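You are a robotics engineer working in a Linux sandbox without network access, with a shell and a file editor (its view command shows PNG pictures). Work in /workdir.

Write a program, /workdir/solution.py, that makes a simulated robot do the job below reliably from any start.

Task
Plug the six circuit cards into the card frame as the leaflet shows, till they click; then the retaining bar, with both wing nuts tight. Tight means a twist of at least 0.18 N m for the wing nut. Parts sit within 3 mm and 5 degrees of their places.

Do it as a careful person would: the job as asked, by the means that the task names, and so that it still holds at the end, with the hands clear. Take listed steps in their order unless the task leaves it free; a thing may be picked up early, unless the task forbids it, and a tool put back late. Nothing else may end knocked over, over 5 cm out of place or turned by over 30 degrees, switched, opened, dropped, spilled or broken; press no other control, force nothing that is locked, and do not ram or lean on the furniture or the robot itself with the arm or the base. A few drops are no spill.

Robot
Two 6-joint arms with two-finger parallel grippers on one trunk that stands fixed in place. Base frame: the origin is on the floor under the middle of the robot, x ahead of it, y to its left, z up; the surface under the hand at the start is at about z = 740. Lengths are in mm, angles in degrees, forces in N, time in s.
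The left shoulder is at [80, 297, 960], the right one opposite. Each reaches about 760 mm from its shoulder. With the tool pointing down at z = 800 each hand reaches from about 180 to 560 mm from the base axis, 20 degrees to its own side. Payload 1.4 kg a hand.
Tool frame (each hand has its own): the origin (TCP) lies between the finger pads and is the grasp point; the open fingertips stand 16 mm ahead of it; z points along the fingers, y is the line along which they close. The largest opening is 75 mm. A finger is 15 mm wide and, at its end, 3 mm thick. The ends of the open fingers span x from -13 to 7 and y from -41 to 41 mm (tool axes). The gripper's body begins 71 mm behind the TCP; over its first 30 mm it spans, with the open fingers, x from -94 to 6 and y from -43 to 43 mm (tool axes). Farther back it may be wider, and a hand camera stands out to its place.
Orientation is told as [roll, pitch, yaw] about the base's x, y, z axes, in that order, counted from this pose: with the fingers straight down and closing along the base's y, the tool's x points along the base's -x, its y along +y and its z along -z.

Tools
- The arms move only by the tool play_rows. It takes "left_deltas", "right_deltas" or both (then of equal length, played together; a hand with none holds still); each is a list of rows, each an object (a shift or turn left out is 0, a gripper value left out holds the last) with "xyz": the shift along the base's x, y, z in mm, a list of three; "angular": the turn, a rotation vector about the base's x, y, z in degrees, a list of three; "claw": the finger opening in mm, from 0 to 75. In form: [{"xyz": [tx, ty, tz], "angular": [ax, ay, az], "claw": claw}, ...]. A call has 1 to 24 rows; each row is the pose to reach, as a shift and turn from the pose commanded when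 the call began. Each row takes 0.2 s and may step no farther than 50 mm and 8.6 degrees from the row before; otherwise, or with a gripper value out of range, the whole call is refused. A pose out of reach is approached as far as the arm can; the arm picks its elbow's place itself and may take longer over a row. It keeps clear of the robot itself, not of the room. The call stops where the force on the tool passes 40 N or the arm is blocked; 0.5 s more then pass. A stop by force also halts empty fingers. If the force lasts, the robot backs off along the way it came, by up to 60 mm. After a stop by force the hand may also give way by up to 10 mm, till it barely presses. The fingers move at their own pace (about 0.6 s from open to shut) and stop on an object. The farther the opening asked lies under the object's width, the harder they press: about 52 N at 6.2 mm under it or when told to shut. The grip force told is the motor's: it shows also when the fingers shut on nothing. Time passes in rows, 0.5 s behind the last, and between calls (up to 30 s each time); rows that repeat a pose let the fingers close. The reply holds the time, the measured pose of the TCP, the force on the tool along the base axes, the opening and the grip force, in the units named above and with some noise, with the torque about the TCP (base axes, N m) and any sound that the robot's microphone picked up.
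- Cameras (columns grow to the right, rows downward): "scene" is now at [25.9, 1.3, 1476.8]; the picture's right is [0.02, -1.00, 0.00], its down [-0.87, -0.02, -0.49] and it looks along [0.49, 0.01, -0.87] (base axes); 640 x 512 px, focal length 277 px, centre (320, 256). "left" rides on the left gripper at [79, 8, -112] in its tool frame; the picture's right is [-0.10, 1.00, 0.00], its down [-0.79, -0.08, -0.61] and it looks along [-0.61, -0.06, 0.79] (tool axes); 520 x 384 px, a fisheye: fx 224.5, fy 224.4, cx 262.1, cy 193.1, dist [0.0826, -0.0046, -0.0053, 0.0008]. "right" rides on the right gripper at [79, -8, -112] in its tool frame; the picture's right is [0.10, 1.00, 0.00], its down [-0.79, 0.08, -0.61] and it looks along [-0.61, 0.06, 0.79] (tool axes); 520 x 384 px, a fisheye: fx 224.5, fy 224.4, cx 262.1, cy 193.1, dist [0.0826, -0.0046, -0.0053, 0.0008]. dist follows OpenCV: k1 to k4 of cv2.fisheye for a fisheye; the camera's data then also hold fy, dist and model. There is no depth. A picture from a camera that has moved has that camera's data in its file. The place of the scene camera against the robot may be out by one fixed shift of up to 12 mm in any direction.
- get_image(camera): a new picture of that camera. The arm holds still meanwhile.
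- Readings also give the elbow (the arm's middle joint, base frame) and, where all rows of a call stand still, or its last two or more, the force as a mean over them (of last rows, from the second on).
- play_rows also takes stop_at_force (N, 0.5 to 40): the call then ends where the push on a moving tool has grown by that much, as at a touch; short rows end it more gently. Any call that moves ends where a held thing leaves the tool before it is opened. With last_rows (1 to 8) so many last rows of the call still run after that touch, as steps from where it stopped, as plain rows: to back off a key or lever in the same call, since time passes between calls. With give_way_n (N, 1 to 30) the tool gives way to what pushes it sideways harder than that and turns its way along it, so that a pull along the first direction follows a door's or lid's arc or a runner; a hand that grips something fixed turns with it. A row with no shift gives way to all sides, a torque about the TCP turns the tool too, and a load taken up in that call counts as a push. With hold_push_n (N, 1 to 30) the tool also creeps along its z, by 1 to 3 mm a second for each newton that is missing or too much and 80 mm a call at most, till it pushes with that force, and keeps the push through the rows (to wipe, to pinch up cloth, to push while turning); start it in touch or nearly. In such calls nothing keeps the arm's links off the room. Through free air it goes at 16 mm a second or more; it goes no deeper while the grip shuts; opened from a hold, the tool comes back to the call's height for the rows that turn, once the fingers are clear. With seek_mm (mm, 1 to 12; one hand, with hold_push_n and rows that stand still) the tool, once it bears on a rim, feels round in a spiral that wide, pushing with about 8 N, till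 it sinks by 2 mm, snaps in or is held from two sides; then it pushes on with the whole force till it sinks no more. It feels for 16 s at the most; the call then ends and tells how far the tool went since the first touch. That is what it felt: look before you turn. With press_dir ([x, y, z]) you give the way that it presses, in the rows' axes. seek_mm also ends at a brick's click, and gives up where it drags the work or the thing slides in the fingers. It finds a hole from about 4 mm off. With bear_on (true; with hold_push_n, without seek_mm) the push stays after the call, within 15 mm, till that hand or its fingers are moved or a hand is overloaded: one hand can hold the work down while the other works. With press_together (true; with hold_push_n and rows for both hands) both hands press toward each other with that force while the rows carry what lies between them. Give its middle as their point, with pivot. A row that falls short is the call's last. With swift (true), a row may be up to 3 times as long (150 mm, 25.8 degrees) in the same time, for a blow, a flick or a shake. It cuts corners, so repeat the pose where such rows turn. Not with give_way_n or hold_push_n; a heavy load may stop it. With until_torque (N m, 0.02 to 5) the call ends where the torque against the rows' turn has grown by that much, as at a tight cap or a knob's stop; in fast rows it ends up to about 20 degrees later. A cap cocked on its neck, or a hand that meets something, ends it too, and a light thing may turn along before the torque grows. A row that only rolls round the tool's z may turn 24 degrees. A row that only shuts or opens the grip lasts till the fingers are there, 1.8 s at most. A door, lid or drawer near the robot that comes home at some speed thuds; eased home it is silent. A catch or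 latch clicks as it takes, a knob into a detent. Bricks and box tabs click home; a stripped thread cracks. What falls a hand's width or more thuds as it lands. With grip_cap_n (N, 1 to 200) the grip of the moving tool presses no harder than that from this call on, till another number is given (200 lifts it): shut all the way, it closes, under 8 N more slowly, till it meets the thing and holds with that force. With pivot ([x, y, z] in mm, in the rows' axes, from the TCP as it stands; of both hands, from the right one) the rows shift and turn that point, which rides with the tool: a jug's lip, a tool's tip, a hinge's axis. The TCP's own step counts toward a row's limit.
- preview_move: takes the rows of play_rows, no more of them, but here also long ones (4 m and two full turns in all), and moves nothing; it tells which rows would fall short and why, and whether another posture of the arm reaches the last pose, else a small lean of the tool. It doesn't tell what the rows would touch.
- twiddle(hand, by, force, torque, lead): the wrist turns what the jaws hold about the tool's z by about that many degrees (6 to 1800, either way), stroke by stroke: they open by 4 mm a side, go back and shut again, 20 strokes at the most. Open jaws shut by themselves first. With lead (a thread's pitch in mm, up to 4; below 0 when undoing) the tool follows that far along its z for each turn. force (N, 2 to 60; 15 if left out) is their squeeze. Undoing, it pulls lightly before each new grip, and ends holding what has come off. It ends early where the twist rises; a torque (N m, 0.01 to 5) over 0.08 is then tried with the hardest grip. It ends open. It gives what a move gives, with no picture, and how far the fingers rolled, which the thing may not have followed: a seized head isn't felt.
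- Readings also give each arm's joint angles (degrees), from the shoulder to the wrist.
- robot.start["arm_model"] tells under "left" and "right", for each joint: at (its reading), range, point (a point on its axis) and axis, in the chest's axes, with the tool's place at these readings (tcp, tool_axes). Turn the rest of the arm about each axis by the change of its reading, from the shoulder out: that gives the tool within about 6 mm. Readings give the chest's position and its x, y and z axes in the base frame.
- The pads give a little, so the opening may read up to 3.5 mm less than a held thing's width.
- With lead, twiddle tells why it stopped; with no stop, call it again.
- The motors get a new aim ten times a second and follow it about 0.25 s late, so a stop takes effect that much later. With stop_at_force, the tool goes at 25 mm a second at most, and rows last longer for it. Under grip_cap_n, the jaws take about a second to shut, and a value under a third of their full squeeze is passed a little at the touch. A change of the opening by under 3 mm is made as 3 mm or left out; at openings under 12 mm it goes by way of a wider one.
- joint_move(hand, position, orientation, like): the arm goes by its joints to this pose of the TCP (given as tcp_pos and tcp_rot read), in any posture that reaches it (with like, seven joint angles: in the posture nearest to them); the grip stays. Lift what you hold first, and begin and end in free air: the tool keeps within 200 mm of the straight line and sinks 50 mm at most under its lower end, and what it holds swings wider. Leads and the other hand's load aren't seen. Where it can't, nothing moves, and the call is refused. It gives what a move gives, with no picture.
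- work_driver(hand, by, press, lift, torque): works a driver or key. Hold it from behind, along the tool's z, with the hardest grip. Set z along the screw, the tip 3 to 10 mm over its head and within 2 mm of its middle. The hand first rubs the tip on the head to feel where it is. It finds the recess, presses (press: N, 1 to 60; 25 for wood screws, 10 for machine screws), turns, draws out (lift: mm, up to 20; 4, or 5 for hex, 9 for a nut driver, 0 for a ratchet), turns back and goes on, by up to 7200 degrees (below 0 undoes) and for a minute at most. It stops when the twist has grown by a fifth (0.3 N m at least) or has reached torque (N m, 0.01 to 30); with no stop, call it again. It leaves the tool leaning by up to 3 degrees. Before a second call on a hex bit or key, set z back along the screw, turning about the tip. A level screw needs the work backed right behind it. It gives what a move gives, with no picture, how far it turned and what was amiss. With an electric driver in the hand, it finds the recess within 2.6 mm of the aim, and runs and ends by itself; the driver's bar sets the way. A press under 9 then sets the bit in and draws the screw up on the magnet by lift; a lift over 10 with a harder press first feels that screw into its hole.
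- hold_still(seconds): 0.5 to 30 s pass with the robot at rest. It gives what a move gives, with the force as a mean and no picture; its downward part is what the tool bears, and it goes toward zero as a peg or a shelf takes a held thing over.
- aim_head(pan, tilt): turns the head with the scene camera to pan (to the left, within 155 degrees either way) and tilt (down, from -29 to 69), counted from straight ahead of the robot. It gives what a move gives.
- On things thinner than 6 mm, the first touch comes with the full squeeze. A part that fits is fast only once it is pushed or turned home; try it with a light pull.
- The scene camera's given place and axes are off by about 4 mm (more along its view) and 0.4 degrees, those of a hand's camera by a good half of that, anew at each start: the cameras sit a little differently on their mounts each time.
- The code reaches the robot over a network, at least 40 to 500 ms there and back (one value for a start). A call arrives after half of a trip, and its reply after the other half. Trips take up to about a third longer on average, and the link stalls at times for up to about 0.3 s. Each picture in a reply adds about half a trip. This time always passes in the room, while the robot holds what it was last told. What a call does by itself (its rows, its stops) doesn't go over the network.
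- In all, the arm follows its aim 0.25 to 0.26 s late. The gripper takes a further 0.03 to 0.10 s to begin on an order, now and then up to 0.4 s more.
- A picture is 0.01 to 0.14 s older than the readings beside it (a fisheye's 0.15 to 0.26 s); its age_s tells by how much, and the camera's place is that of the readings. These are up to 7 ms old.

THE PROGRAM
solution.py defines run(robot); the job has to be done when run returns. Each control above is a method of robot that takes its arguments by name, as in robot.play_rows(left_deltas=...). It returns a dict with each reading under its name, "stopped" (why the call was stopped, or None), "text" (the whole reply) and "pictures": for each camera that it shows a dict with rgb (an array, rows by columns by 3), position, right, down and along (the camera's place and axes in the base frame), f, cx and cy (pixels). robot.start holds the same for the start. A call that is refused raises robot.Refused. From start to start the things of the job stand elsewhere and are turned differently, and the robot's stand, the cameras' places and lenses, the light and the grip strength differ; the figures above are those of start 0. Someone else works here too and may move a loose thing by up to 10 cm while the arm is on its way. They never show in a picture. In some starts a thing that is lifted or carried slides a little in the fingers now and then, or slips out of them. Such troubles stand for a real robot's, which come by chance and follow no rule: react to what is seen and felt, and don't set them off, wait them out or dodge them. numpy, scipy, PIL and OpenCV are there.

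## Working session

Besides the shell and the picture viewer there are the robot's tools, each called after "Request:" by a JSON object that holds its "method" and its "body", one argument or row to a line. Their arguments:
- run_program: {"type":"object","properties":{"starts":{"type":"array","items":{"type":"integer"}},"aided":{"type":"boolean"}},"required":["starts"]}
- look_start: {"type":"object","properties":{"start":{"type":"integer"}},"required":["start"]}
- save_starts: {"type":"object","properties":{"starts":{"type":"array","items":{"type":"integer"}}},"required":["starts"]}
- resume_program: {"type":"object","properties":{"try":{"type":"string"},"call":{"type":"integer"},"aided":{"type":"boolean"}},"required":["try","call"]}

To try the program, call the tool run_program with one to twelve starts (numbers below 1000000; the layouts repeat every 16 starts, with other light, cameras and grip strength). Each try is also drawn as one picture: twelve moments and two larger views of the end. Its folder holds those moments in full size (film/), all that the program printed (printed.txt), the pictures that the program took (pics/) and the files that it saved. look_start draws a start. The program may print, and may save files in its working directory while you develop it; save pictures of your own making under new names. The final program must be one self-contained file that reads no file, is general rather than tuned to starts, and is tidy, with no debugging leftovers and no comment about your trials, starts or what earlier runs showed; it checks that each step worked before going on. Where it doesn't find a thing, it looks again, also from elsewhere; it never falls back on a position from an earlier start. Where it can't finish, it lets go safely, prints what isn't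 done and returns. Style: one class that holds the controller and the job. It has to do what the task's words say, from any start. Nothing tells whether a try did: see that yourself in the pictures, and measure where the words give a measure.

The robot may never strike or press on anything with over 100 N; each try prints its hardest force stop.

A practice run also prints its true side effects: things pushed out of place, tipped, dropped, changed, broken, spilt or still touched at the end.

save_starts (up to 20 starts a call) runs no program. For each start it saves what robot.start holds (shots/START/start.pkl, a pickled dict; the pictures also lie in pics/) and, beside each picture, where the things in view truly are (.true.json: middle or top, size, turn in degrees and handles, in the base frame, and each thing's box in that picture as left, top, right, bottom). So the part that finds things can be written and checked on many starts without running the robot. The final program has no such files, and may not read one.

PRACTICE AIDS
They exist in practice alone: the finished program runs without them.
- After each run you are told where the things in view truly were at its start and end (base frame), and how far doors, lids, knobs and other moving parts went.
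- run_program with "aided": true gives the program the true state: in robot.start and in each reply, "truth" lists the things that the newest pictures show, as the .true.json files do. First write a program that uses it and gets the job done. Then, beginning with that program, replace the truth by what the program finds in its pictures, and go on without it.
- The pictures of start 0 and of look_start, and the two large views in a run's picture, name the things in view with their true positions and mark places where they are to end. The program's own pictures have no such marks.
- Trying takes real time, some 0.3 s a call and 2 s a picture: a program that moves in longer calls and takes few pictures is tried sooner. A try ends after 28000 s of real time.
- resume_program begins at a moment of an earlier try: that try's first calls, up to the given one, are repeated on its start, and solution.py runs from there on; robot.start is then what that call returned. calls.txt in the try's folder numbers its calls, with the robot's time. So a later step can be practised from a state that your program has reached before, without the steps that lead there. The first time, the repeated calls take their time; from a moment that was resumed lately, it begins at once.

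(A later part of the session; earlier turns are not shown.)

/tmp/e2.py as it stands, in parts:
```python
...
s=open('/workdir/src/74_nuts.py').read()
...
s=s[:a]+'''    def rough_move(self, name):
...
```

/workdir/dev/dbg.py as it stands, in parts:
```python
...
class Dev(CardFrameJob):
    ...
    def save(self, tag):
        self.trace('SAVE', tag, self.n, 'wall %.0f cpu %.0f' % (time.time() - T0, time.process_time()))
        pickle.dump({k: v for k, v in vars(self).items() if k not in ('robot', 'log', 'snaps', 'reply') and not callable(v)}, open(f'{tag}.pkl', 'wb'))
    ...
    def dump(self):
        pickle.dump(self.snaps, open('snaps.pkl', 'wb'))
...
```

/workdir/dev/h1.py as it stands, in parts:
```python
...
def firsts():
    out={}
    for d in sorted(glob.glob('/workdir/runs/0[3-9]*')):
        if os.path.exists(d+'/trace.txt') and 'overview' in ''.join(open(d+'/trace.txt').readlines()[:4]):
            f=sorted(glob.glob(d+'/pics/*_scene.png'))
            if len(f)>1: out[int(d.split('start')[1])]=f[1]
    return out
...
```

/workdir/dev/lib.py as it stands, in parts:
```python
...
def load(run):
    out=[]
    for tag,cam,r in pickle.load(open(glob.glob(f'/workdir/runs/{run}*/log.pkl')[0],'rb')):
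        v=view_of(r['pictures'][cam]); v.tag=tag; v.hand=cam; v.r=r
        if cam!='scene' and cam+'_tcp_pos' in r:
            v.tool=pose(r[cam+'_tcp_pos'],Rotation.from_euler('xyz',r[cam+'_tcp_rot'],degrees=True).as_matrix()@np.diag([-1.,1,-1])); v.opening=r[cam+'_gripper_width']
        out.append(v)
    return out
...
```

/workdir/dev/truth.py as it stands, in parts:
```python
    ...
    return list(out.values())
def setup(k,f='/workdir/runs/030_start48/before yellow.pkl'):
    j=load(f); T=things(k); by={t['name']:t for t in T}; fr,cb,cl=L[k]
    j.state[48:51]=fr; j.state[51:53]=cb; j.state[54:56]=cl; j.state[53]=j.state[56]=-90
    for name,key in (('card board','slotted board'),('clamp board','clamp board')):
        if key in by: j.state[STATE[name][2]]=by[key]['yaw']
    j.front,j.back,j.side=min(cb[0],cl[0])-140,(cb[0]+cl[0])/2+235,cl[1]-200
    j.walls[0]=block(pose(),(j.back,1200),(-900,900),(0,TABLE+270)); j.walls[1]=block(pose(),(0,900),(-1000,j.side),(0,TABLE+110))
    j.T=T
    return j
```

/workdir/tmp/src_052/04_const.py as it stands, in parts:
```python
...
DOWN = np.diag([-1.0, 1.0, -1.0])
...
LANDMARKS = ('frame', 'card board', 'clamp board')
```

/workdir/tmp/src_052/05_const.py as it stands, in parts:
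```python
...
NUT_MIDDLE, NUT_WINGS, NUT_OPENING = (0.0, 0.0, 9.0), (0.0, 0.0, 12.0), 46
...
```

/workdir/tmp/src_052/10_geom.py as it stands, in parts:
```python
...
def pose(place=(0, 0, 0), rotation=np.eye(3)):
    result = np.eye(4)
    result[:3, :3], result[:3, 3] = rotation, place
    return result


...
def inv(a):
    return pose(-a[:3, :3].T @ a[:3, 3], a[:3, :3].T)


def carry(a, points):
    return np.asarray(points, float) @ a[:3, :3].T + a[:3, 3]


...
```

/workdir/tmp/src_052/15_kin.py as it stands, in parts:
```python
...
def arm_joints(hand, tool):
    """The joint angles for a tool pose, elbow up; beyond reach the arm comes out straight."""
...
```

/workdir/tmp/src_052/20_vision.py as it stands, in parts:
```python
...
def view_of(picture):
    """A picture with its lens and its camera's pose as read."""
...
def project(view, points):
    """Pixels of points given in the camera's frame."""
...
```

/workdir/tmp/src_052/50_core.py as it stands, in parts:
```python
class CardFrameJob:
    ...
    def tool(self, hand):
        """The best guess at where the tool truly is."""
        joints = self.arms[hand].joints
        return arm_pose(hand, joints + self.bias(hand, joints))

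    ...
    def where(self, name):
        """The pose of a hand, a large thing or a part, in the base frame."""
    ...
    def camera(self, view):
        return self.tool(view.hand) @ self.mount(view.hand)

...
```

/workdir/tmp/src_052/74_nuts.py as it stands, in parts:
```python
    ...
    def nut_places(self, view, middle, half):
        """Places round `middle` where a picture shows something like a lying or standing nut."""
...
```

```bash
cd /workdir && cat src/80_job.py src/60_survey.py
```

```text
    # -------------------------------------------------------------- the job

    def in_hand(self, name):
        return name in self.parts and self.parts[name].on in SIDE

    def forget(self, name):
        """Give up the belief where a part is; what still hangs in the fingers is set down."""
        if name not in self.parts:
            return
        part = self.parts[name]
        if self.in_hand(name) and self.arms[part.on].opening > 2.5:
            part.widths = (2.5, 75)
            self.set_down(name, part.origin.support, part.origin.pose, part.origin.grip)
        place = self.where(name)[:3, 3]
        board = self.nearest_board(place)
        self.last_seen[name] = board, carry(inv(self.where(board)), place)
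        del self.parts[name]
        if part.on in SIDE:
            self.grip(part.on, part.opening)
            self.glide(part.on, raised(self.tool(part.on), 25))

    def find(self, name):
        """Search for a part, first where it was last seen."""
        def near():
            board, place = self.last_seen[name]
            return carry(self.where(board), place)

        if name in NUTS:
            return self.find_nut(name, near() if name in self.last_seen else None)
        self.inspect(nearest_hand(near()), self.last_seen[name][0], height=950)
        self.find_fallen(name, near())

    def put_back(self, name):
        """Return a held part to where it was taken from."""
        if self.in_hand(name):
            part = self.parts[name]
            self.trace('PUT BACK')
            if name in LEAFLET and not part.loose:
                self.shelve(name, flat(*part.origin.pose[:2, 3], BOARD_TOP, yaw_of(part.origin.pose)))
                self.sort_cards()
            else:
                self.set_down(name, part.origin.support, part.origin.pose, part.origin.grip)

    def start_over(self, name):
        """Put a held part back; one that lies about has to be made out anew."""
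        part = self.parts.get(name)
        if part and part.loose and part.on in LANDMARKS[1:]:
            return self.forget(name)
        self.put_back(name)

    def abandon(self, name):
        """Free the hand of a part: put it back, or else lower it onto what lies below."""
        with suppress(RuntimeError, LookupError):
            self.put_back(name)
        if self.in_hand(name):
            hand = self.parts[name].on
            points, blocks, tool = self.outline(hand), self.obstacles(), self.tool(hand)
            while clearance(hand, points, tool, blocks) > 1:
                tool = raised(tool, -2)
            with suppress(RuntimeError, LookupError):
                self.glide(hand, tool)
            self.let_go(name, self.nearest_board(tool[:3, 3]))
            fallen(self.parts[name])

    def persist(self, step, name):
        """Repeat a step, finding its part again or taking it anew as needed; says whether it was done."""
        self.setbacks, self.losses, remedy = 0, 0, self.start_over
        for lap in range(14):
            self.laps = lap
            try:
                if remedy:
                    remedy(name)
                remedy = None
                if name not in self.parts:
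                    self.find(name)
                if step(name):
                    return True
            except LookupError as trouble:
                print(f'Looking again: {trouble}.')
                self.trace('LOST', repr(trouble))
                self.losses, remedy = self.losses + 1, self.forget
            except RuntimeError as trouble:
                print(f'Setback: {trouble}.')
                self.trace('SETBACK', repr(trouble))
                self.setbacks += 1
                if remedy != self.forget:
                    remedy = None if self.setbacks % 2 else self.start_over
            if self.setbacks > 4 or self.losses > 6:
                break
        self.abandon(name)
        return False

    def prepare(self):
        self.survey()
        self.inspect('right', 'frame')
        self.face_frame()
        self.bring_studs_in_reach()
        self.sort_cards()

    def assemble(self):
        """The cards, the bar, the nuts; a part that fails gets a second turn after the others of its kind."""
        for step, names in ((self.plug_card, LEAFLET), (self.lay_bar, ('bar',)), (self.fasten, NUTS)):
            for name in names * 2:
                if name in self.to_do: self.save('before ' + name)  # DEV
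                if name in self.to_do and self.persist(step, name):
                    self.to_do.remove(name)
            if any(name in self.to_do for name in names):
                return

    def work(self):
        """Do the whole job, or as much of it as can be done, and end with empty hands out of the way."""
        try:
            self.prepare()
            self.assemble()
        except Exception as trouble:
            print(f'Stopping: {trouble}.')
            import traceback; self.trace(traceback.format_exc())  # DEV
        for name in self.to_do:
            with suppress(RuntimeError, LookupError):
                self.abandon(name)
        with suppress(RuntimeError, LookupError):
            self.park()
        missing = ', '.join(f'{name} card' if name in LEAFLET else name for name in self.to_do)
        print(f'Not in place: {missing}.' if missing else 'All cards, the bar and both nuts are in place.')
    # -------------------------------------------------------------- finding things

    def overview(self, names=LANDMARKS):
        """Find large things with the head camera, the arms being out of its way."""
        sides = {'frame': 0, 'card board': 230, 'clamp board': -250}
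        scores = dict.fromkeys(names, 0.0)
        for pan, tilt in ((0, 60), (20, 55), (-20, 55), (0, 69)):
            self.call('aim_head', pan=pan, tilt=tilt)
            view = view_of(self.call('get_image', camera='scene')['pictures']['scene'])
            for name in [name for name in names if scores[name] < 0.6]:
                score, where = best_place(view, self.model(name), flat(430, sides[name], TABLE),
                                          30 if name == 'frame' else BOARD_TOP)
                self.trace('overview', name, score, where[:2, 3], yaw_of(where))
                if score > scores[name]:
                    self.relocate(name, where)
                    scores[name] = score
            if min(scores.values()) >= 0.6:
                return
        if min(scores.values()) < 0.35:
            raise RuntimeError(f'the {min(scores, key=scores.get)} is not to be seen')

    def in_sight(self, hand, tool, spot):
        """Whether the robot's own trunk leaves a spot free to the camera of a hand at this pose."""
        return distance(np.linspace((tool @ self.mount(hand))[:3, 3], spot, 20)[:-1], pose(), self.walls) > 0

    def vantage(self, hand, spot, yaw, height, least_lean=0):
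        """A reachable pose at about this height from which the camera has a spot in view."""
        points, blocks = self.outline(hand), self.obstacles()
        heading = rot_z(yaw)[:, 0]
        inward = -rot_z(bearing_of(hand, spot))[:, 0]
        for back, ahead, lean in sorted(product(range(0, 300, 20), range(0, 130, 20), range(least_lean, 31, 10)),
                                        key=lambda choice: np.dot(choice, (1, 1.1, 3))):
            place = np.array([spot[0] + ahead, spot[1], height]) + back * inward + (30 - 2.0 * lean) * heading
            view = aim(place, yaw, lean)
            if (room_left(hand, view) > 6 and clearance(hand, points, view, blocks) > 18
                    and self.in_sight(hand, view, spot)):
                return view
        return None

    def survey(self):
        """Find the frame and the boards, then look closely with the hands."""
        for hand, arm in self.arms.items():
            self.follow(hand, np.linspace(arm_joints(hand, arm.goal), arm_joints(hand, parking(hand)), 14)[1:])
        self.overview()
        boards = np.array([self.where(name)[:3, 3] for name in LANDMARKS[1:]])
        self.front, self.back, self.side = boards[:, 0].min() - 200, boards[:, 0].mean() + 235, boards[1, 1] - 200
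        self.walls = [block(pose(), (self.back, 1200), (-900, 900), (0, TABLE + 270)),
                      block(pose(), (0, 900), (-1000, self.side), (0, TABLE + 110)),
                      block(pose(), (-150, 70), (-110, 110), (0, 1500)),
                      block(pose(), (-150, 155), (-425, 425), (0, 855))]
        self.walls += [block(pose(), (-10, 110), (245 * s, 355 * s), (0, 1000)) for s in (-1, 1)]

    def inspect(self, hand, name, turn=0.0, height=930.0, spot=(0, 0, 0), lean=0):
        """Look at a large thing from above; if it isn't there, find it again."""
        for other_side in (0, 0, 30, -30, 60):
            place = carry(self.where(name), spot)
            yaw = bearing_of(hand, place) + turn + other_side
            lookout = self.vantage(hand, place, yaw, height, lean)
            if lookout is None:
                continue
            self.travel(hand, lookout)
            view = self.look(hand)
            if name in view.sighted or self.regain(view, name):
                return view
            self.park()
            self.overview([name])
        raise RuntimeError(f'the {name} cannot be made out')

    def regain(self, view, name):
        """Search a picture widely for a large thing that has been moved."""
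        model = self.model(name)
        seen = self.scan(view, name, model, 125, range(-42, 43, 6))
        found = fit_edges([(view.beyond, np.eye(4))], model, seen, [10] * 3 + [4] * 3, (12, 6, 3))
        self.trace('regain', name, found)
        if found.quality < 0.6 or found.count < 200:
            return False
        self.relocate(name, self.camera(view) @ found.pose)
        return self.sight(view, name)

    def face_frame(self):
        """Tell the frame's ends apart: the sockets' dark slits run out toward the red panel."""
        lead = 0.0
        for turn in (0, 50, -50):
            view = self.inspect('left', 'frame', turn)
            model, seen = self.model('frame'), inv(self.camera(view)) @ self.where('frame')
            for x in SLOTS:
                front, rear = (colours_at(view.beyond, model, seen, [(x, s * y, SOCKET_TOP) for y in range(20, 33)])
                               for s in (-1, 1))
                if min(len(front), len(rear)) > 4:
                    lead += np.log((rear[:, 1].mean() + 5) / (front[:, 1].mean() + 5))
            self.trace('facing', lead)
            if abs(lead) > 1.2:
                break
        if lead < 0:
            self.state[STATE['frame'][2]] += 180
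            self.unsettle('frame', 1, 0.2)

    def free_holders(self, but=None):
        """The poses in which a card can be stood in an empty holder."""
        card = skin(card_solids('unknown'), 6)
        blocks = blocks_of(self.load_of('card board', but), pose())
        holders = [flat(*place, BOARD_TOP, yaw) for place, yaw in product(HOLDERS, (0, 180))]
        return [holder for holder in holders if not blocks or distance(card, holder, blocks) > 10]

    def sort_cards(self):
        """Tell which card stands in which holder, and which way it faces."""
        colours = [name for name, part in self.riders('card board').items() if not part.loose]
        places = [self.parts[colour].pose[:2, 3] for colour in colours]
        shades, faces = [[] for _ in places], [{-1: [], 1: []} for _ in places]
        model = model_of(self.bodies['card board'] + [
            solid for place in places for solid in placed(card_solids('unknown'), flat(*place, BOARD_TOP))])
        for side in (1, -1):
            board = self.where('card board')
            turn = wrap(yaw_of(board) + 90 * (1 + side) - bearing_of('left', board[:3, 3]))
            view = self.inspect('left', 'card board', np.clip(turn, -80, 80), 925, (20 * side, -30, 0), 20)
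            seen = inv(self.camera(view)) @ self.where('card board')
            wood = np.median(colours_at(view.beyond, model, seen, list(product(
                range(-70, 71, 10), (-140, -35, -25, 90, 130), [BOARD_TOP]))), 0)
            view.beyond.image = view.image * (COLOURS['wood'][:3] / wood).astype(np.float32)
            for k, (x, y) in enumerate(places):
                shades[k] += list(colours_at(view.beyond, model, seen, list(product(
                    [x + 6 * side], y + np.arange(-20, 21, 2), [BOARD_TOP + 72]))))
                faces[k][side] += list(colours_at(view.beyond, model, seen, list(product(
                    [x + 3 * side], y + np.arange(-30, 31, 1.5), BOARD_TOP + np.arange(30, 46, 1.5)))))
        looks = opponent(np.array([np.median(shade or [COLOURS['unknown'][:3]], 0) for shade in shades]))
        known = opponent(np.array([COLOURS[colour][:3] for colour in colours]) * SHADE)
        costs = norm((known[:, None] - looks) * (0.7, 1, 1), axis=2)
        for colour, k in zip(colours, linear_sum_assignment(costs)[1]):
            ahead, behind = (studded(faces[k][side]) for side in (1, -1))
            self.trace('card', colour, k, costs[:, k], ahead, behind, len(faces[k][1]), len(faces[k][-1]), len(shades[k]))
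            self.parts[colour] = card_part(colour, 'card board', flat(
                *places[k], BOARD_TOP, 0 if ahead > behind else 180) @ CARD_SLOUCH)
```

```bash
cd /workdir && D=runs/053_start231 && cat $D/printed.txt && ls $D/pics | grep png | tr '\n' ' ' | cut -c1-3000; echo; wc -l $D/calls.txt; sed -n 1,5p $D/calls.txt; ls dev; cat src/50_core.py
```

```text
Setback: something is in the way of the right hand.
Looking again: it is not known how the second wing nut lies.
All cards, the bar and both nuts are in place.
000_left.png 000_right.png 000_scene.png 005_scene.png 009_right.png 016_left.png 019_left.png 023_left.png 028_left.png 032_left.png 036_left.png 040_left.png 044_left.png 049_left.png 056_left.png 058_left.png 062_left.png 066_left.png 071_left.png 080_left.png 087_left.png 090_left.png 094_left.png 098_left.png 104_left.png 106_left.png 111_left.png 113_left.png 118_left.png 128_right.png 132_right.png 135_right.png 137_right.png 140_right.png 144_right.png 148_right.png 155_right.png 164_left.png 170_left.png 173_left.png 176_left.png 178_left.png 181_left.png 188_left.png 194_left.png 199_left.png 202_left.png 206_left.png 208_left.png 210_left.png 216_left.png 223_left.png 226_left.png 230_left.png 233_left.png 235_left.png 242_left.png 248_left.png 251_left.png 255_left.png 258_left.png 260_left.png 263_left.png 265_left.png 272_left.png 278_right.png 282_right.png 285_right.png 288_right.png 290_right.png 293_right.png 296_right.png 298_right.png 300_right.png 302_right.png 306_right.png 308_right.png 310_right.png 314_right.png 316_right.png 319_right.png 321_right.png 323_right.png 326_right.png 329_right.png 331_right.png 334_right.png 337_right.png 339_right.png 344_right.png 346_right.png 349_right.png 355_right.png 357_right.png 360_right.png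 363_right.png 369_right.png 372_right.png 374_right.png 380_right.png 382_right.png 386_right.png 389_right.png 394_right.png 396_right.png 398_right.png 400_right.png 406_right.png 414_right.png 421_right.png 430_right.png 437_right.png 444_right.png 452_right.png 459_right.png 467_right.png 474_right.png 481_right.png 489_right.png 496_right.png 508_right.png 512_right.png 514_right.png 517_right.png 520_right.png 522_right.png 524_right.png 528_right.png 530_right.png 533_right.png 536_right.png 538_right.png 542_right.png 546_right.png 551_right.png 557_right.png 559_right.png 561_right.png 564_right.png 566_right.png 568_right.png 571_right.png 573_right.png 577_right.png 582_right.png 587_right.png 589_right.png 593_right.png 599_right.png 601_right.png 605_right.png 607_right.png 612_right.png 615_right.png 620_right.png 624_right.png 626_right.png 634_left.png 636_left.png 642_left.png 649_left.png 657_left.png 665_left.png 672_left.png 679_left.png 687_left.png 694_left.png 701_left.png 708_left.png 716_left.png 726_left.png 737_left.png 

679 runs/053_start231/calls.txt
1 3.5 s play_rows
2 7.0 s play_rows
3 8.3 s aim_head
4 8.4 s get_image
5 18.1 s play_rows
base.py
body.py
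body2.py
body3.py
body4.py
body5.py
build.py
c1.py
c2.py
c3.py
d1.py
d2.py
d3.py
d4.py
d5.py
d6.py
d7.py
d8.py
dbg.py
e1.py
e2.py
e3.py
e4.py
e40.py
e41.py
e42.py
e43.py
e5.py
ed.py
f1.py
f2.py
f3.py
g0.py
g1.py
g10.py
g11.py
g12.py
g13.py
g14.py
g15.py
g9.py
h1.py
h2.py
h3.py
h4.py
h5.py
k1.py
kin.py
kin0.py
lay.py
lib.py
mk.sh
mont.py
nutdata.py
o1.py
o2.py
off.py
q1.py
q2.py
q3.py
q4.py
q5.py
q6.py
q7.py
q8.py
rp.py
s.sh
s1.py
t.sh
truth.py
v1.py
v2.py
v3.py
v4.py
w1.py
w2.py
w3.py
w4.py
w5.py
w6.py
w7.py
w8.py
x1.py
x10.py
x11.py
x2.py
x3.py
x4.py
x41.py
x42.py
x43.py
x44.py
x45.py
x46.py
x47.py
x48.py
x5.py
x6.py
x7.py
x8.py
x9.py
xall.py
xnuts.py
xshort.py
class CardFrameJob:
    """The controller of both arms, what it knows of the bench, and the job itself."""

    def __init__(self, robot):
        self.robot = robot
        self.random = np.random.default_rng(0)
        self.state, self.doubt = np.zeros(57), np.eye(57) * 1e4
        self.arms = {hand: Bag(lead=np.zeros(6), trim=np.zeros(6), adrift=False) for hand in SIDE}
        self.note(robot.start)
        spread = np.r_[[1.5] * 6, 0.4 * JOINT_SAG + 0.01, JOINT_PLAY, [0.4] * 3, [0.25] * 3]
        for hand, arm in self.arms.items():
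            self.state[STATE[hand][6:12]] = JOINT_SAG
            self.doubt[STATE[hand], STATE[hand]] = spread ** 2
            arm.command, arm.looked_at = arm.read, arm.joints
            arm.mount = self.camera_mount(hand, view_of(robot.start['pictures'][hand]))
            arm.goal = self.tool(hand)
        self.bodies = {'frame': frame_solids(), 'card board': card_board_solids(),
                       'clamp board': clamp_board_solids()}
        self.parts = {colour: card_part('unknown', 'card board', flat(*holder, BOARD_TOP))
                      for colour, holder in zip(LEAFLET, HOLDERS)}
        self.parts['bar'] = bar_part('clamp board', flat(-35, 0, 22, 90))
        self.to_do, self.last_seen = [*LEAFLET, 'bar', *NUTS], {}
        self.walls, self.front, self.back, self.side = [], None, None, None
        self.busy, self.laps, self.setbacks, self.losses = None, 0, 0, 0
        self.limit = 3600  # DEV

    # -------------------------------------------------------------- readings

    def call(self, name, **arguments):
        try:
            reply = getattr(self.robot, name)(**arguments)
        except self.robot.Refused as refusal:
            raise RuntimeError(f'{name} is refused: {refusal}') from refusal
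        self.note(reply)
        return reply

    def note(self, reply):
        for hand, arm in self.arms.items():
            if hand + '_tcp_pos' in reply:
                turn = Rotation.from_euler('xyz', reply[hand + '_tcp_rot'], degrees=True)
                arm.read = pose(reply[hand + '_tcp_pos'], turn.as_matrix() @ DOWN)
                arm.joints = arm_joints(hand, arm.read)
                arm.opening, arm.torque = reply[hand + '_gripper_width'], reply[hand + '_torque']

    def camera_mount(self, hand, view):
        """Where a hand's camera truly sits, told by the fingers in its picture."""
        arm = self.arms[hand]
        backdrop = blind(box((-400, 300), (-400, 400), (150, 151), 'mat'))
        fingers = model_of([backdrop] + finger_solids(hand, arm.opening), 1.5)
        view.free[245:] = 0
        given = inv(arm.read) @ view.pose
        found = fit_edges([(view, inv(given))], fingers, np.eye(4), [2.3] * 3 + [0.25] * 3)
        return inv(found.pose) @ given

    def play_kept(self, hand, joints):
        """How much of the play seen at the last look still holds at these joint angles."""
        return np.exp(-((joints - self.arms[hand].looked_at) / 12) ** 2)

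    def bias(self, hand, joints):
        """True joint angles less those that the motors read."""
        offset, sag, play, _ = self.state[STATE[hand]].reshape(4, 6)
        return (offset + sag * weight_torques(hand, joints) + play * self.play_kept(hand, joints)
                - JOINT_BACKLASH * self.arms[hand].lead)

    def tool(self, hand):
        """The best guess at where the tool truly is."""
        joints = self.arms[hand].joints
        return arm_pose(hand, joints + self.bias(hand, joints))

    def room(self, hand, tool):
        """The room left at a pose as the motors will read it, which is what the robot goes by."""
        joints = arm_joints(hand, tool)
        return room_left(hand, arm_pose(hand, joints - self.bias(hand, joints)))

    def mount(self, hand):
        return nudge(self.state[STATE[hand][18:]]) @ self.arms[hand].mount

    def where(self, name):
        """The pose of a hand, a large thing or a part, in the base frame."""
        if name in SIDE:
            return self.tool(name)
        if name in LANDMARKS:
            x, y, yaw = self.state[STATE[name]]
            return flat(x, y, TABLE, yaw)
        if name == 'table':
            return pose((0, 0, TABLE))
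        return self.where(self.parts[name].on) @ self.parts[name].pose

    def attach(self, name, support, where=None):
        """From now on the part rides with `support`."""
        where = self.where(name) if where is None else where
        self.parts[name].on, self.parts[name].pose = support, inv(self.where(support)) @ where

    def riders(self, support):
        return {name: part for name, part in self.parts.items() if part.on == support}

    def load_of(self, support, but=None):
        """The solids of the parts that ride with `support`, in its frame."""
        return [solid for name, part in self.riders(support).items() if name != but
                for solid in placed(part.solids, part.pose)]

    # -------------------------------------------------------------- seeing

    def unsettle(self, name, mm, degrees):
        """Allow that a large thing has moved by about this much."""
        self.doubt[STATE[name], STATE[name]] += np.square([mm, mm, degrees])

    def relocate(self, name, where):
        index = STATE[name]
        self.state[index] = *where[:2, 3], yaw_of(where)
        self.doubt[index, :] = self.doubt[:, index] = 0
        self.unsettle(name, 8, 3)

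    def model(self, name):
        """A large thing with what it bears; shiny loose parts serve as occluders only."""
        solids = list(self.bodies[name])
        for part in self.riders(name).values():
            solids += [s if part.plain else blind(s) for s in placed(part.solids, part.pose)]
        return model_of(solids)

    def look(self, hand):
        """Take a picture with a hand's camera and learn from the large things in it."""
        arm = self.arms[hand]
        view = view_of(self.call('get_image', camera=hand)['pictures'][hand])
        view.hand, view.sighted = hand, set()
        self.screen(view)

        play, kept = STATE[hand][12:18], self.play_kept(hand, arm.joints)
        self.state[play] *= kept
        self.doubt[play, :] *= kept[:, None]
        self.doubt[:, play] *= kept
        self.doubt[play, play] += JOINT_PLAY ** 2 * (1.5 - kept ** 2)
        arm.looked_at = arm.joints
        for name in sorted(LANDMARKS, key=lambda n: norm(self.where(n)[:2, 3] - arm.read[:2, 3])):
            self.unsettle(name, 0.2, 0.05)
            self.sight(view, name)
        return view

    def screen(self, view):
        """Mask the gripper's body; `view.beyond` also masks the fingers and what they hold."""
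        hand = view.hand
        opening, seen = self.arms[hand].opening, inv(self.mount(hand))
        hide(view, gripper_body(opening), seen)
        view.beyond = Bag(**{**vars(view), 'free': view.free.copy()})
        hide(view.beyond, finger_solids(hand, opening), seen, 2)
        hide(view.beyond, self.load_of(hand), seen, 4)

    def camera(self, view):
        return self.tool(view.hand) @ self.mount(view.hand)

    def expected(self, view, name):
        """How a large thing should appear, and how that changes with the filter's state."""
        hand, joints = view.hand, self.arms[view.hand].joints
        where, tool = self.where(name), self.tool(hand)

        def into_thing(origin, axes):
            to_thing = where[:3, :3].T
            lever = np.radians(np.cross(axes.T, where[:3, 3] - origin)).T
            return np.block([[to_thing @ axes, to_thing @ lever], [np.zeros((3, 3)), to_thing @ axes]])

        by_joint = -into_thing(tool[:3, 3], np.eye(3)) @ arm_jacobian(hand, joints)
        jacobian = np.zeros((6, len(self.state)))
        jacobian[:, STATE[hand]] = np.hstack([by_joint, by_joint * weight_torques(hand, joints),
                                              by_joint, -into_thing(tool[:3, 3], tool[:3, :3])])
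        jacobian[:, STATE[name]] = into_thing(where[:3, 3], np.eye(3))[:, [0, 1, 5]]
        return inv(self.camera(view)) @ where, jacobian

    def sight(self, view, name):
        """Fit a large thing near where it is expected and correct the filter by it."""
        seen, jacobian = self.expected(view, name)
        if norm(seen[:3, 3]) > 520:
            return False
        model = self.model(name)
        spread = jacobian @ self.doubt @ jacobian.T
        loose = 4 * spread + np.diag([1.0] * 3 + [0.1] * 3)
        if np.trace(spread[:3, :3]) > 40:
            found = self.wide_fit(view, name, model, seen, loose)
        else:
            found = fit_edges([(view.beyond, np.eye(4))], model, seen, loose, (8, 4, 3))
        miss = step_of(inv(seen) @ found.pose)
        noise = 5 * found.spread + np.diag([0.01] * 3 + [0.001] * 3)
        surprise = miss @ np.linalg.solve(spread + noise, miss)
        self.trace('sight', name, found, miss, surprise)
        if found.count < 120 or found.quality < (0.47 if surprise < 10 else 0.55):
            return False
        if surprise > 40:
            self.unsettle(name, 4, 1.5)
            spread = jacobian @ self.doubt @ jacobian.T
            if miss @ np.linalg.solve(spread + noise, miss) > 90:
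                return False
        gain = self.doubt @ jacobian.T @ np.linalg.inv(spread + noise)
        self.state += gain @ miss
        self.doubt -= gain @ jacobian @ self.doubt
        self.doubt = (self.doubt + self.doubt.T) / 2
        view.sighted.add(name)
        return True

    def wide_fit(self, view, name, model, seen, spread):
        """Fit a large thing whose place is in doubt; the frame's slots look alike, so it is also tried a slot on."""
        def fit(start):
            return fit_edges([(view.beyond, np.eye(4))], model, start, spread, prior=seen)

        def worth(result):
            return (result.quality - 0.5) * result.count

        found = fit(self.scan(view, name, model, 48, (-4, -2, 0, 2, 4)))
        for step in (-SLOT_PITCH, SLOT_PITCH) if name == 'frame' else ():
            other = fit(found.pose @ pose((step, 0, 0)))
            while other.quality > 0.5 and worth(other) > worth(found) + 30:
                self.trace('ALIAS', found, other)
                found, other = other, fit(other.pose @ pose((step, 0, 0)))
        return found

    def scan(self, view, name, model, reach, turns):
        """The best match for a large thing within `reach` of its place, in the camera's frame."""
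        camera = self.camera(view)
        best = match(view.beyond, camera, model, self.where(name), 25, 160, reach, turns, 3.0)[0]
        return inv(camera) @ best[1]

    def whim(self):
        """A random extra cost after mishaps or many laps, so that another way gets its turn."""
        return self.random.uniform(0, 1.5 * self.setbacks + 0.5 * self.losses + 0.2 * max(self.laps - 2, 0))

    def trace(self, *things):
        pass

    def refit(self, view, name, spread, spans=(8, 4, 3), nudges=()):
        """Fit a part in a picture, from its believed pose and from nudged ones.

        The pose found is in the frame of what bears the part.
        """
        part, where = self.parts[name], self.where(name)
        around = placed(finger_solids(view.hand, self.arms[view.hand].opening + 1),
                        inv(where) @ self.tool(view.hand))
        for other in (*LANDMARKS, view.hand):
            if norm(self.where(other)[:2, 3] - where[:2, 3]) < 260:
                around += placed(self.bodies.get(other, []) + self.load_of(other, but=name),
                                 inv(where) @ self.where(other))
        around = [blind(solid) for solid in around]
        views = [(view, inv(self.camera(view)) @ self.where(part.on))]
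        found = max((fit_edges(views, model_of(part.solids + placed(around, inv(step)), part.spacing, shy=4),
                               part.pose @ step, spread, spans, part.pose)
                     for step in (np.eye(4), *nudges)), key=lambda fit: fit.quality)
        self.trace('refit', name, found, step_of(inv(part.pose) @ found.pose))
        return found
```

```bash
cd /workdir && cat src/25_search.py && grep -n "LEAFLET" src/0*.py
```

```text
def edge_maps(image, free, long=False):
    """How much each pixel looks like an edge, for eight directions of the edge's normal.

    Long straight edges count only if asked for, and then a pixel to either side as well.
    """
    down, across = np.gradient(np.log(cv2.GaussianBlur(image, (0, 0), 0.8) + 15), axis=(0, 1))
    maps, lines = [], 0
    for angle in np.arange(24) * np.pi / 24:
        c, s = np.cos(angle), np.sin(angle)
        slope = norm(c * across + s * down, axis=2) - 0.7 * norm(c * down - s * across, axis=2)
        slope = np.maximum(slope, 0).astype(np.float32)
        maps.append(slope ** 2 / (slope ** 2 + 0.06 ** 2))
        end = np.round((-13 * s, 13 * c)).astype(int)
        line = cv2.line(np.zeros((27, 27), np.uint8), 13 - end, 13 + end, 1)
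        lines = np.maximum(lines, cv2.morphologyEx(maps[-1], cv2.MORPH_OPEN, line))
    if long:
        return np.array([cv2.dilate(m, np.ones((3, 3))) for m in maps[::3]]) * free
    return np.maximum(np.array(maps[::3]) - 0.8 * cv2.dilate(lines, np.ones((2, 2))), 0) * free


def directions(normals):
    return np.round(np.arctan2(normals[:, 1], normals[:, 0]) * 8 / np.pi).astype(int) % 8


def silhouette(view, model, seen):
    """Pixels and normals of the edges that part a model from what lies behind it."""
    _, pixels, normals = visible_edges(view, model, seen)
    inside = [cast(model, inv(seen)[:3, 3], rays_of(view, pixels + side * normals) @ seen[:3, :3])[1] >= 0
              for side in (-0.8, 0.8)]
    return pixels[inside[0] != inside[1]], normals[inside[0] != inside[1]]


def likely_places(view, camera, model, rests, middle, half):
    """Places on a level plane where a small thing's outline shows, as (score, point), best first."""
    colours, valid, points = plan_view(view, camera, middle, half, 1.0)
    maps = [cv2.GaussianBlur(m, (0, 0), 0.8) for m in edge_maps(colours, cv2.erode(valid, np.ones((5, 5))))]
    above = Bag(focal=np.array([1e3, 1e3]), centre=np.array([24.0, 24.0]), dist=None,
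                free=np.ones((49, 49), np.float32))
    from_above = pose((0, 0, 1e3), np.array([[0, 1, 0], [1, 0, 0], [0, 0, -1]]))
    score = 0
    for rest in rests:
        pixels, normals = silhouette(above, model, from_above @ rest)
        kernels = np.zeros((8, 49, 49), np.float32)
        np.add.at(kernels, (directions(normals), *np.round(pixels.T[::-1]).astype(int)), 1 / len(pixels))
        score = np.maximum(score, sum(cv2.filter2D(m, -1, k) for m, k in zip(maps, kernels)))
    peaks = (score == cv2.dilate(score, np.ones((31, 31)))) & (score > 0.05)
    return sorted(zip(score[peaks].tolist(), points[peaks]), key=lambda place: -place[0])


def outline_scores(view, maps, model, camera, where, shifts):
    """How well the picture shows a model's outline, for each of some small shifts of it."""
    pixels, normals = silhouette(view, model, inv(camera) @ where)
    middle = carry(where, model.points.mean(0))
    moves = project(view, carry(inv(camera), middle + shifts)) - project(view, carry(inv(camera), middle))
    columns, rows = np.round(pixels + moves[:, None]).astype(int).T
    found = maps[directions(normals)[:, None], rows.clip(0, maps.shape[1] - 1), columns.clip(0, maps.shape[2] - 1)]
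    return found.sum(0) / (len(pixels) + 12)


def best_rest(views, model, rests, spot):
    """Which of some resting poses near a spot the pictures show: its score and its fit."""
    maps = [edge_maps(view.image, view.free) for view, _ in views]
    shifts = np.array(list(product(range(-14, 15), range(-14, 15), [0])), float)
    trials = []
    for rest in rests:
        scores = [outline_scores(view, m, model, camera, shifted(rest, spot), shifts).reshape(29, 29)
                  for (view, camera), m in zip(views, maps)]
        total = np.mean([score + cv2.dilate(score, np.ones((3, 3))) for score in scores], 0) / 2
        trials.append((total.max(), shifted(rest, spot + shifts[total.argmax()])))
    fits = []
    for score, where in sorted(trials, key=lambda trial: -trial[0])[:6]:
        spread = spread_about(inv(where) @ pose(carry(where, model.points.mean(0))), [5, 5, 1, 4, 4, 10])
        fits.append((score, fit_edges([(view, inv(camera)) for view, camera in views], model, where,
                                      spread, (3, 3, 2))))
    return max(fits, key=lambda fit: 2 * fit[0] + fit[1].quality)

src/05_const.py:14:LEAFLET = ('yellow', 'blue', 'red', 'white', 'green', 'black')
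```

```bash
cd /workdir && cat dev/off.py | head -40; cat runs/053_start231/pics/536_right.json; python3 - <<'E'
import cv2, numpy as np
D='runs/053_start231/pics/'
ids=[508,512,514,517,520,522,524,528,530,533,536,538,542,546,551,557]
ims=[]
for i in ids:
    im=cv2.imread(D+f'{i}_right.png'); im=cv2.resize(im,(390,288)); cv2.putText(im,str(i),(5,22),0,0.7,(0,0,255),2); ims.append(im)
cv2.imwrite('tmp/m.png',np.vstack([np.hstack(ims[k:k+4]) for k in range(0,16,4)]))
E
```

```text
"""Offline: load a saved job state."""
import pickle,glob,time,sys
exec(''.join(open(f).read() for f in sorted(glob.glob('/workdir/src/[0-8]*.py'))))
np.set_printoptions(precision=1,suppress=True,linewidth=200)
def load(f):
    j=CardFrameJob.__new__(CardFrameJob); j.__dict__.update(pickle.load(open(f,'rb'))); j.setbacks=0; return j
{"position": [471.6, -131.1, 903.8], "right": [0.4191, 0.9067, -0.0472], "down": [0.6241, -0.2499, 0.7403], "along": [0.6596, -0.3397, -0.6706], "f": 224.5, "cx": 262.1, "cy": 193.1, "fy": 224.4, "dist": [0.0826, -0.0046, -0.0053, 0.0008], "model": "fisheye", "age_s": 0.195}
```

View /workdir/tmp/m.png

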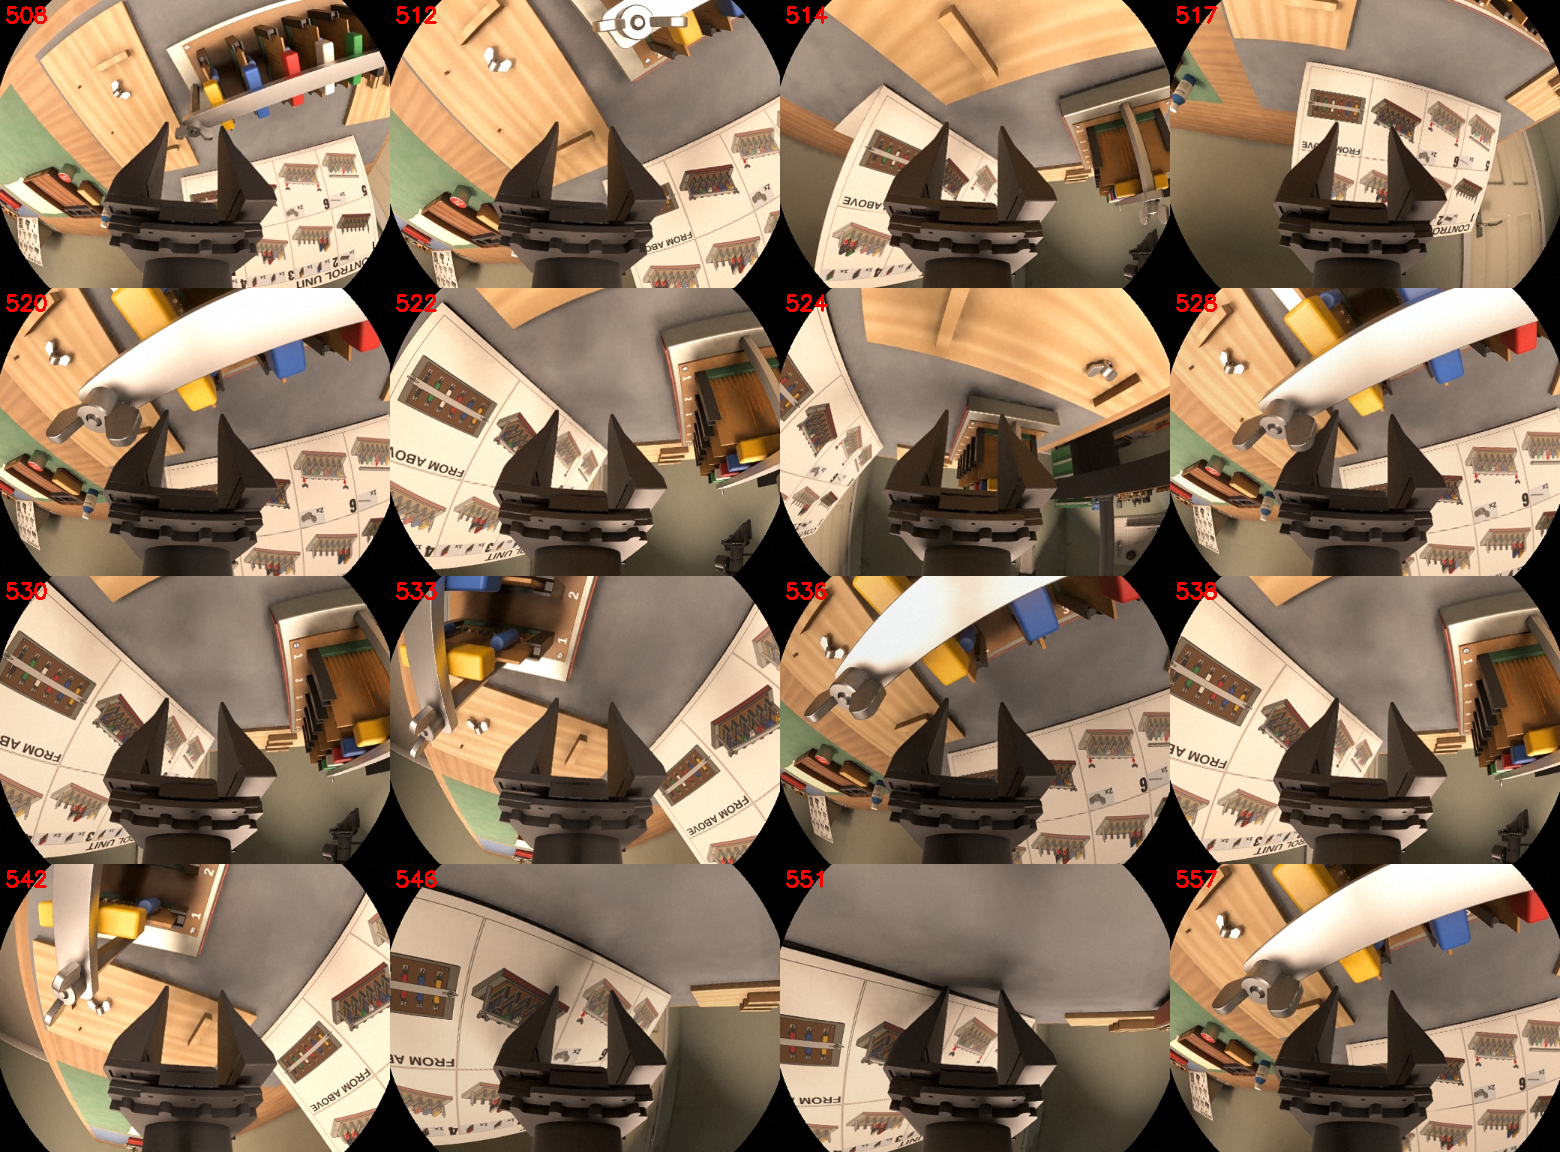

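```bash
cd /workdir && ls shots | wc -l && python3 - <<'E'
import json,glob,numpy as np
f=sorted(glob.glob('shots/*/pics/000_scene.true.json'),key=lambda s:int(s.split('/')[1]))
d=json.load(open(f[0])); 
print(type(d)); 
for t in (d if isinstance(d,list) else d.get('things',d)): print(str(t)[:260])
E
grep -n "def load_view\|def view_of" -A14 src/20_vision.py | head -40; cat dev/nutdata.py | head -40
```

```text
16
<class 'dict'>
{'name': 'card frame', 'centre': [412.0, 32.0, 804.0], 'size': [256.0, 125.0, 127.0], 'yaw': -55.0, 'tilt': 0, 'foot_top_z': [740.0, 867.0], 'box': [264, 239, 350, 303]}
{'name': 'retaining bar', 'centre': [398.0, -212.0, 765.0], 'size': [256.0, 18.0, 7.0], 'yaw': -4.0, 'tilt': 0, 'foot_top_z': [762.0, 769.0], 'box': [393, 229, 404, 309]}
{'name': 'yellow circuit card', 'centre': [421.0, 290.0, 789.0], 'size': [15.0, 76.0, 78.0], 'yaw': -88.0, 'tilt': 2, 'foot_top_z': [750.0, 828.0], 'box': [214, 246, 227, 270]}
{'name': 'blue circuit card', 'centre': [303.0, 237.0, 789.0], 'size': [15.0, 76.0, 78.0], 'yaw': -88.0, 'tilt': 2, 'foot_top_z': [750.0, 828.0], 'box': [226, 275, 238, 310]}
{'name': 'red circuit card', 'centre': [423.0, 246.0, 789.0], 'size': [15.0, 76.0, 78.0], 'yaw': 92.0, 'tilt': 2, 'foot_top_z': [750.0, 828.0], 'box': [231, 237, 243, 269]}
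{'name': 'white circuit card', 'centre': [300.0, 337.0, 789.0], 'size': [15.0, 76.0, 78.0], 'yaw': -88.0, 'tilt': 2, 'foot_top_z': [750.0, 828.0], 'box': [186, 276, 203, 310]}
{'name': 'green circuit card', 'centre': [420.0, 340.0, 789.0], 'size': [15.0, 76.0, 78.0], 'yaw': -88.0, 'tilt': 2, 'foot_top_z': [750.0, 828.0], 'box': [196, 239, 210, 270]}
{'name': 'black circuit card', 'centre': [301.0, 287.0, 789.0], 'size': [15.0, 76.0, 78.0], 'yaw': -88.0, 'tilt': 2, 'foot_top_z': [750.0, 828.0], 'box': [206, 275, 220, 310]}
{'name': 'wing nut', 'centre': [309.0, -161.0, 756.0], 'size': [32.0, 12.0, 19.0], 'yaw': 174.0, 'tilt': 90, 'foot_top_z': [750.0, 762.0], 'box': [379, 290, 386, 302]}
{'name': 'wing nut', 'centre': [502.0, -302.0, 756.0], 'size': [32.0, 12.0, 19.0], 'yaw': -125.0, 'tilt': 90, 'foot_top_z': [750.0, 762.0], 'box': [416, 234, 427, 242]}
{'name': 'slotted board', 'centre': [391.0, 292.0, 753.0], 'size': [170.0, 310.0, 26.0], 'yaw': -88.0, 'tilt': 0, 'foot_top_z': [740.0, 766.0], 'box': [183, 225, 258, 322]}
{'name': 'clamp board', 'centre': [395.0, -247.0, 751.0], 'size': [170.0, 310.0, 22.0], 'yaw': -94.0, 'tilt': 0, 'foot_top_z': [740.0, 762.0], 'box': [378, 224, 445, 325]}
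110:def view_of(picture):
111-    """A picture with its lens and its camera's pose as read."""
112-    axes = np.c_[picture['right'], picture['down'], picture['along']]
113-    image = np.asarray(picture['rgb'], np.float32)
114-    image = image * np.float32(230 / max(np.percentile(image.max(2), 90), 120))
115-    view = Bag(image=image, focal=np.array([picture['f'], picture.get('fy', picture['f'])]),
116-               centre=np.array([picture['cx'], picture['cy']]) - 0.5, dist=picture.get('dist'),
117-               pose=pose(picture['position'], Rotation.from_matrix(axes).as_matrix()),
118-               free=np.zeros(image.shape[:2], np.float32))
119-    view.free[3:-3, 3:-3] = 1
120-    if view.dist is not None:
121-        rows, columns = np.indices(image.shape[:2])
122-        view.free[np.hypot(columns - view.centre[0], rows - view.centre[1]) > 252] = 0
123-    return view
124-
exec(open('/workdir/dev/rp.py').read())
def nutdata():
    out=[]
    for d in sorted(glob.glob('/workdir/runs/017_*')):
        run=os.path.basename(d); _,PP=pics_of(run); S=pickle.load(open(d+'/snaps.pkl','rb'))
        nuts=pickle.load(open(d+'/nuts.pkl','rb')); JV=[replay(run,s['n']) for s in S]
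        far=[(j,v) for j,v in JV if j.tool('right')[2,3]>860]
        for t in nuts:
            c=np.array(t['centre']); near=[(j,v) for j,v in JV if j.tool('right')[2,3]<860 and norm(j.tool('right')[:2,3]-c[:2])<50]
            out.append(Bag(run=run,t=t,c=c,far=far,near=near))
    return out
```

```bash
cd /workdir && grep -n "def plan_view" -A16 src/*.py && python3 - <<'E'
exec(open('dev/off.py').read())
import json
from PIL import Image
runs={}
for d in sorted(glob.glob('runs/05[234]_start*')):
    s=int(d.split('start')[1]); 
    if glob.glob(d+'/before yellow.pkl'): runs[s%16]=d
print(sorted(runs))
tiles=[]
for k in sorted(runs):
    d=runs[k]; j=load(d+'/before yellow.pkl')
    f=sorted(glob.glob(d+'/pics/*_scene.png'))[1]
    p=json.load(open(f[:-4]+'.json')); p['rgb']=np.array(Image.open(f).convert('RGB'))
    v=view_of(p)
    xs,ys=np.meshgrid(np.arange(760,440,-2.),np.arange(380,-380,-2.),indexing='ij')
    pts=np.stack([xs,ys,np.full_like(xs,740)],-1).reshape(-1,3)
    px=project(v,carry(inv(v.pose),pts)).reshape(*xs.shape,2).astype(np.float32)
    im=cv2.remap(p['rgb'],px[...,0],px[...,1],cv2.INTER_CUBIC)
    for x,c in ((j.back,(255,0,0)),(j.back-50,(0,255,0))):
        r=int((760-x)/2); im[r,::3]=c
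    cv2.putText(im,f'{k} {j.back:.0f}',(3,15),0,0.5,(255,255,0),1)
    tiles.append(im)
while len(tiles)%4: tiles.append(tiles[0]*0)
Image.fromarray(np.vstack([np.hstack(tiles[k:k+4]) for k in range(0,len(tiles),4)])).save('tmp/m.png')
E
```

```text
src/20_vision.py:256:def plan_view(view, camera, middle, half, pitch):
src/20_vision.py-257-    """The picture laid out on a level plane round `middle`: colours, validity and plane points."""
src/20_vision.py-258-    ticks = np.arange(-round(half / pitch), round(half / pitch) + 1) * pitch
src/20_vision.py-259-    points = np.stack(np.broadcast_arrays(ticks[:, None], ticks[None, :], 0.0), -1) + middle
src/20_vision.py-260-    pixels = project(view, carry(inv(camera), points))
src/20_vision.py-261-    coarse = pitch * view.focal[0] / norm(camera[:3, 3] - middle)
src/20_vision.py-262-    image = cv2.GaussianBlur(view.image, (0, 0), max(0.45 * coarse, 0.3))
src/20_vision.py-263-    return sample(image, pixels), (sample(view.free, pixels) > 0.99).astype(np.float32), points
src/20_vision.py-264-
src/20_vision.py-265-
src/20_vision.py-266-def opponent(colours):
src/20_vision.py-267-    """Brightness and two stressed colour differences, which shading alters little."""
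src/20_vision.py-268-    r, g, b = np.moveaxis(np.log(colours + 12.0), -1, 0)
src/20_vision.py-269-    return np.stack([(r + g + b) / 3, 2.5 * (r - g), 1.5 * (g - b)], -1).astype(np.float32)
src/20_vision.py-270-
src/20_vision.py-271-
src/20_vision.py-272-def grain(colours, valid):
[0, 2, 3, 4, 5, 7, 9, 11, 12, 13, 14, 15]
```

View /workdir/tmp/m.png

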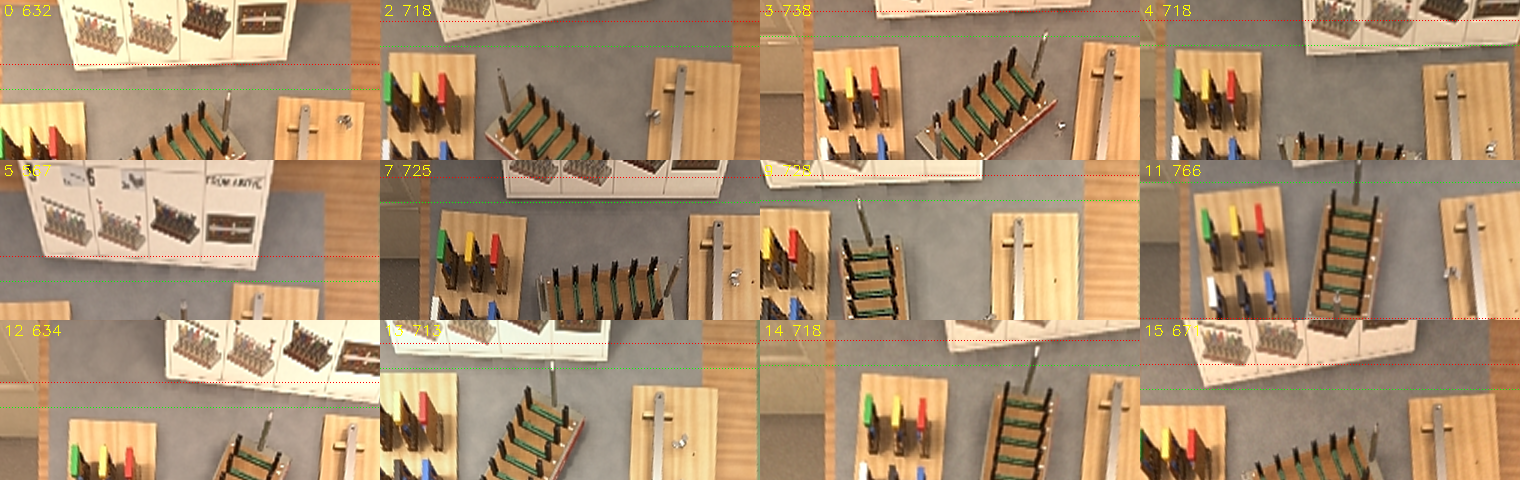

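```bash
cd /workdir && cat > dev/ph.py <<'E'
exec(open('/workdir/dev/off.py').read())
import json
from PIL import Image
def pic(f):
    p=json.load(open(f[:-4]+'.json')); p['rgb']=np.array(Image.open(f).convert('RGB')); return p
start=pickle.load(open(glob.glob('/workdir/shots/*/start.pkl')[0],'rb'))
j=load('/workdir/runs/054_start231/before second wing nut.pkl')
turn=Rotation.from_euler('xyz',start['right_tcp_rot'],degrees=True)
given=inv(pose(start['right_tcp_pos'],turn.as_matrix()@DOWN))@view_of(start['pictures']['right']).pose
j.parts.pop('second wing nut',None)
print('back',j.back,[ (n,j.where(n)[:2,3]) for n in LANDMARKS])
def look(n):
    p=pic(f'/workdir/runs/053_start231/pics/{n}_right.png')
    arm=j.arms['right']; arm.read=view_of(p).pose@inv(given); arm.joints=arm_joints('right',arm.read); arm.opening=NUT_OPENING
    j.call=lambda *a,**k:{'pictures':{'right':p}}
    return j.look('right')
V={}
for n in (508,512,514,517,520,522,524,528,530,533,536,538,542,546,551):
    v=look(n); t=j.tool('right')
    V[n]=(v,j.camera(v))
    pl=j.nut_places(v,np.array([640,-150,740.]),60)
    print(n,v.sighted,t[:3,3],[(round(s,2),p[:2].round()) for s,p in pl[:4]])
pickle.dump((V,j.where('clamp board'),j.where('frame')),open('/workdir/tmp/ph.pkl','wb'))
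E
python3 dev/ph.py
```

```text
back 749.0 [('frame', array([465.9, -63.2])), ('card board', array([494.3, 189.6])), ('clamp board', array([ 499.4, -314.2]))]
508 {'clamp board', 'frame', 'card board'} [ 482.1 -180.   876.1] [(0.22, array([ 675., -102.]))]
512 {'frame', 'clamp board'} [ 547.  -239.2  821. ] [(0.18, array([ 696., -174.]))]
514 {'frame', 'clamp board'} [ 616.6 -227.9  797.9] []
517 {'clamp board', 'card board'} [ 625.4 -200.5  896. ] [(0.22, array([690., -90.])), (0.22, array([ 690., -131.])), (0.22, array([ 690., -110.])), (0.22, array([ 697., -179.]))]
520 {'frame', 'clamp board'} [ 554.2 -174.6  804.7] [(0.21, array([688., -99.])), (0.19, array([ 689., -210.]))]
522 {'frame', 'card board'} [ 618.7 -157.   811.7] []
524 {'frame', 'clamp board'} [ 549.4 -215.9  803.5] []
528 {'clamp board', 'frame'} [ 548.  -173.1  808.8] [(0.2, array([ 688., -108.]))]
530 {'frame', 'card board'} [ 618.9 -142.7  811.7] []
533 {'frame', 'clamp board'} [ 565.7 -188.9  796.3] []
536 {'clamp board', 'frame'} [ 562.8 -169.9  806.3] [(0.19, array([687., -98.])), (0.17, array([ 689., -204.]))]
538 {'frame', 'card board'} [ 617.6 -140.8  804.9] []
542 {'frame', 'clamp board'} [ 551.6 -205.   804.2] []
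546 {'card board'} [687.9 -85.9 795.5] [(0.17, array([ 690., -172.]))]
551 {'card board'} [681.2 -90.6 757.6] []
```

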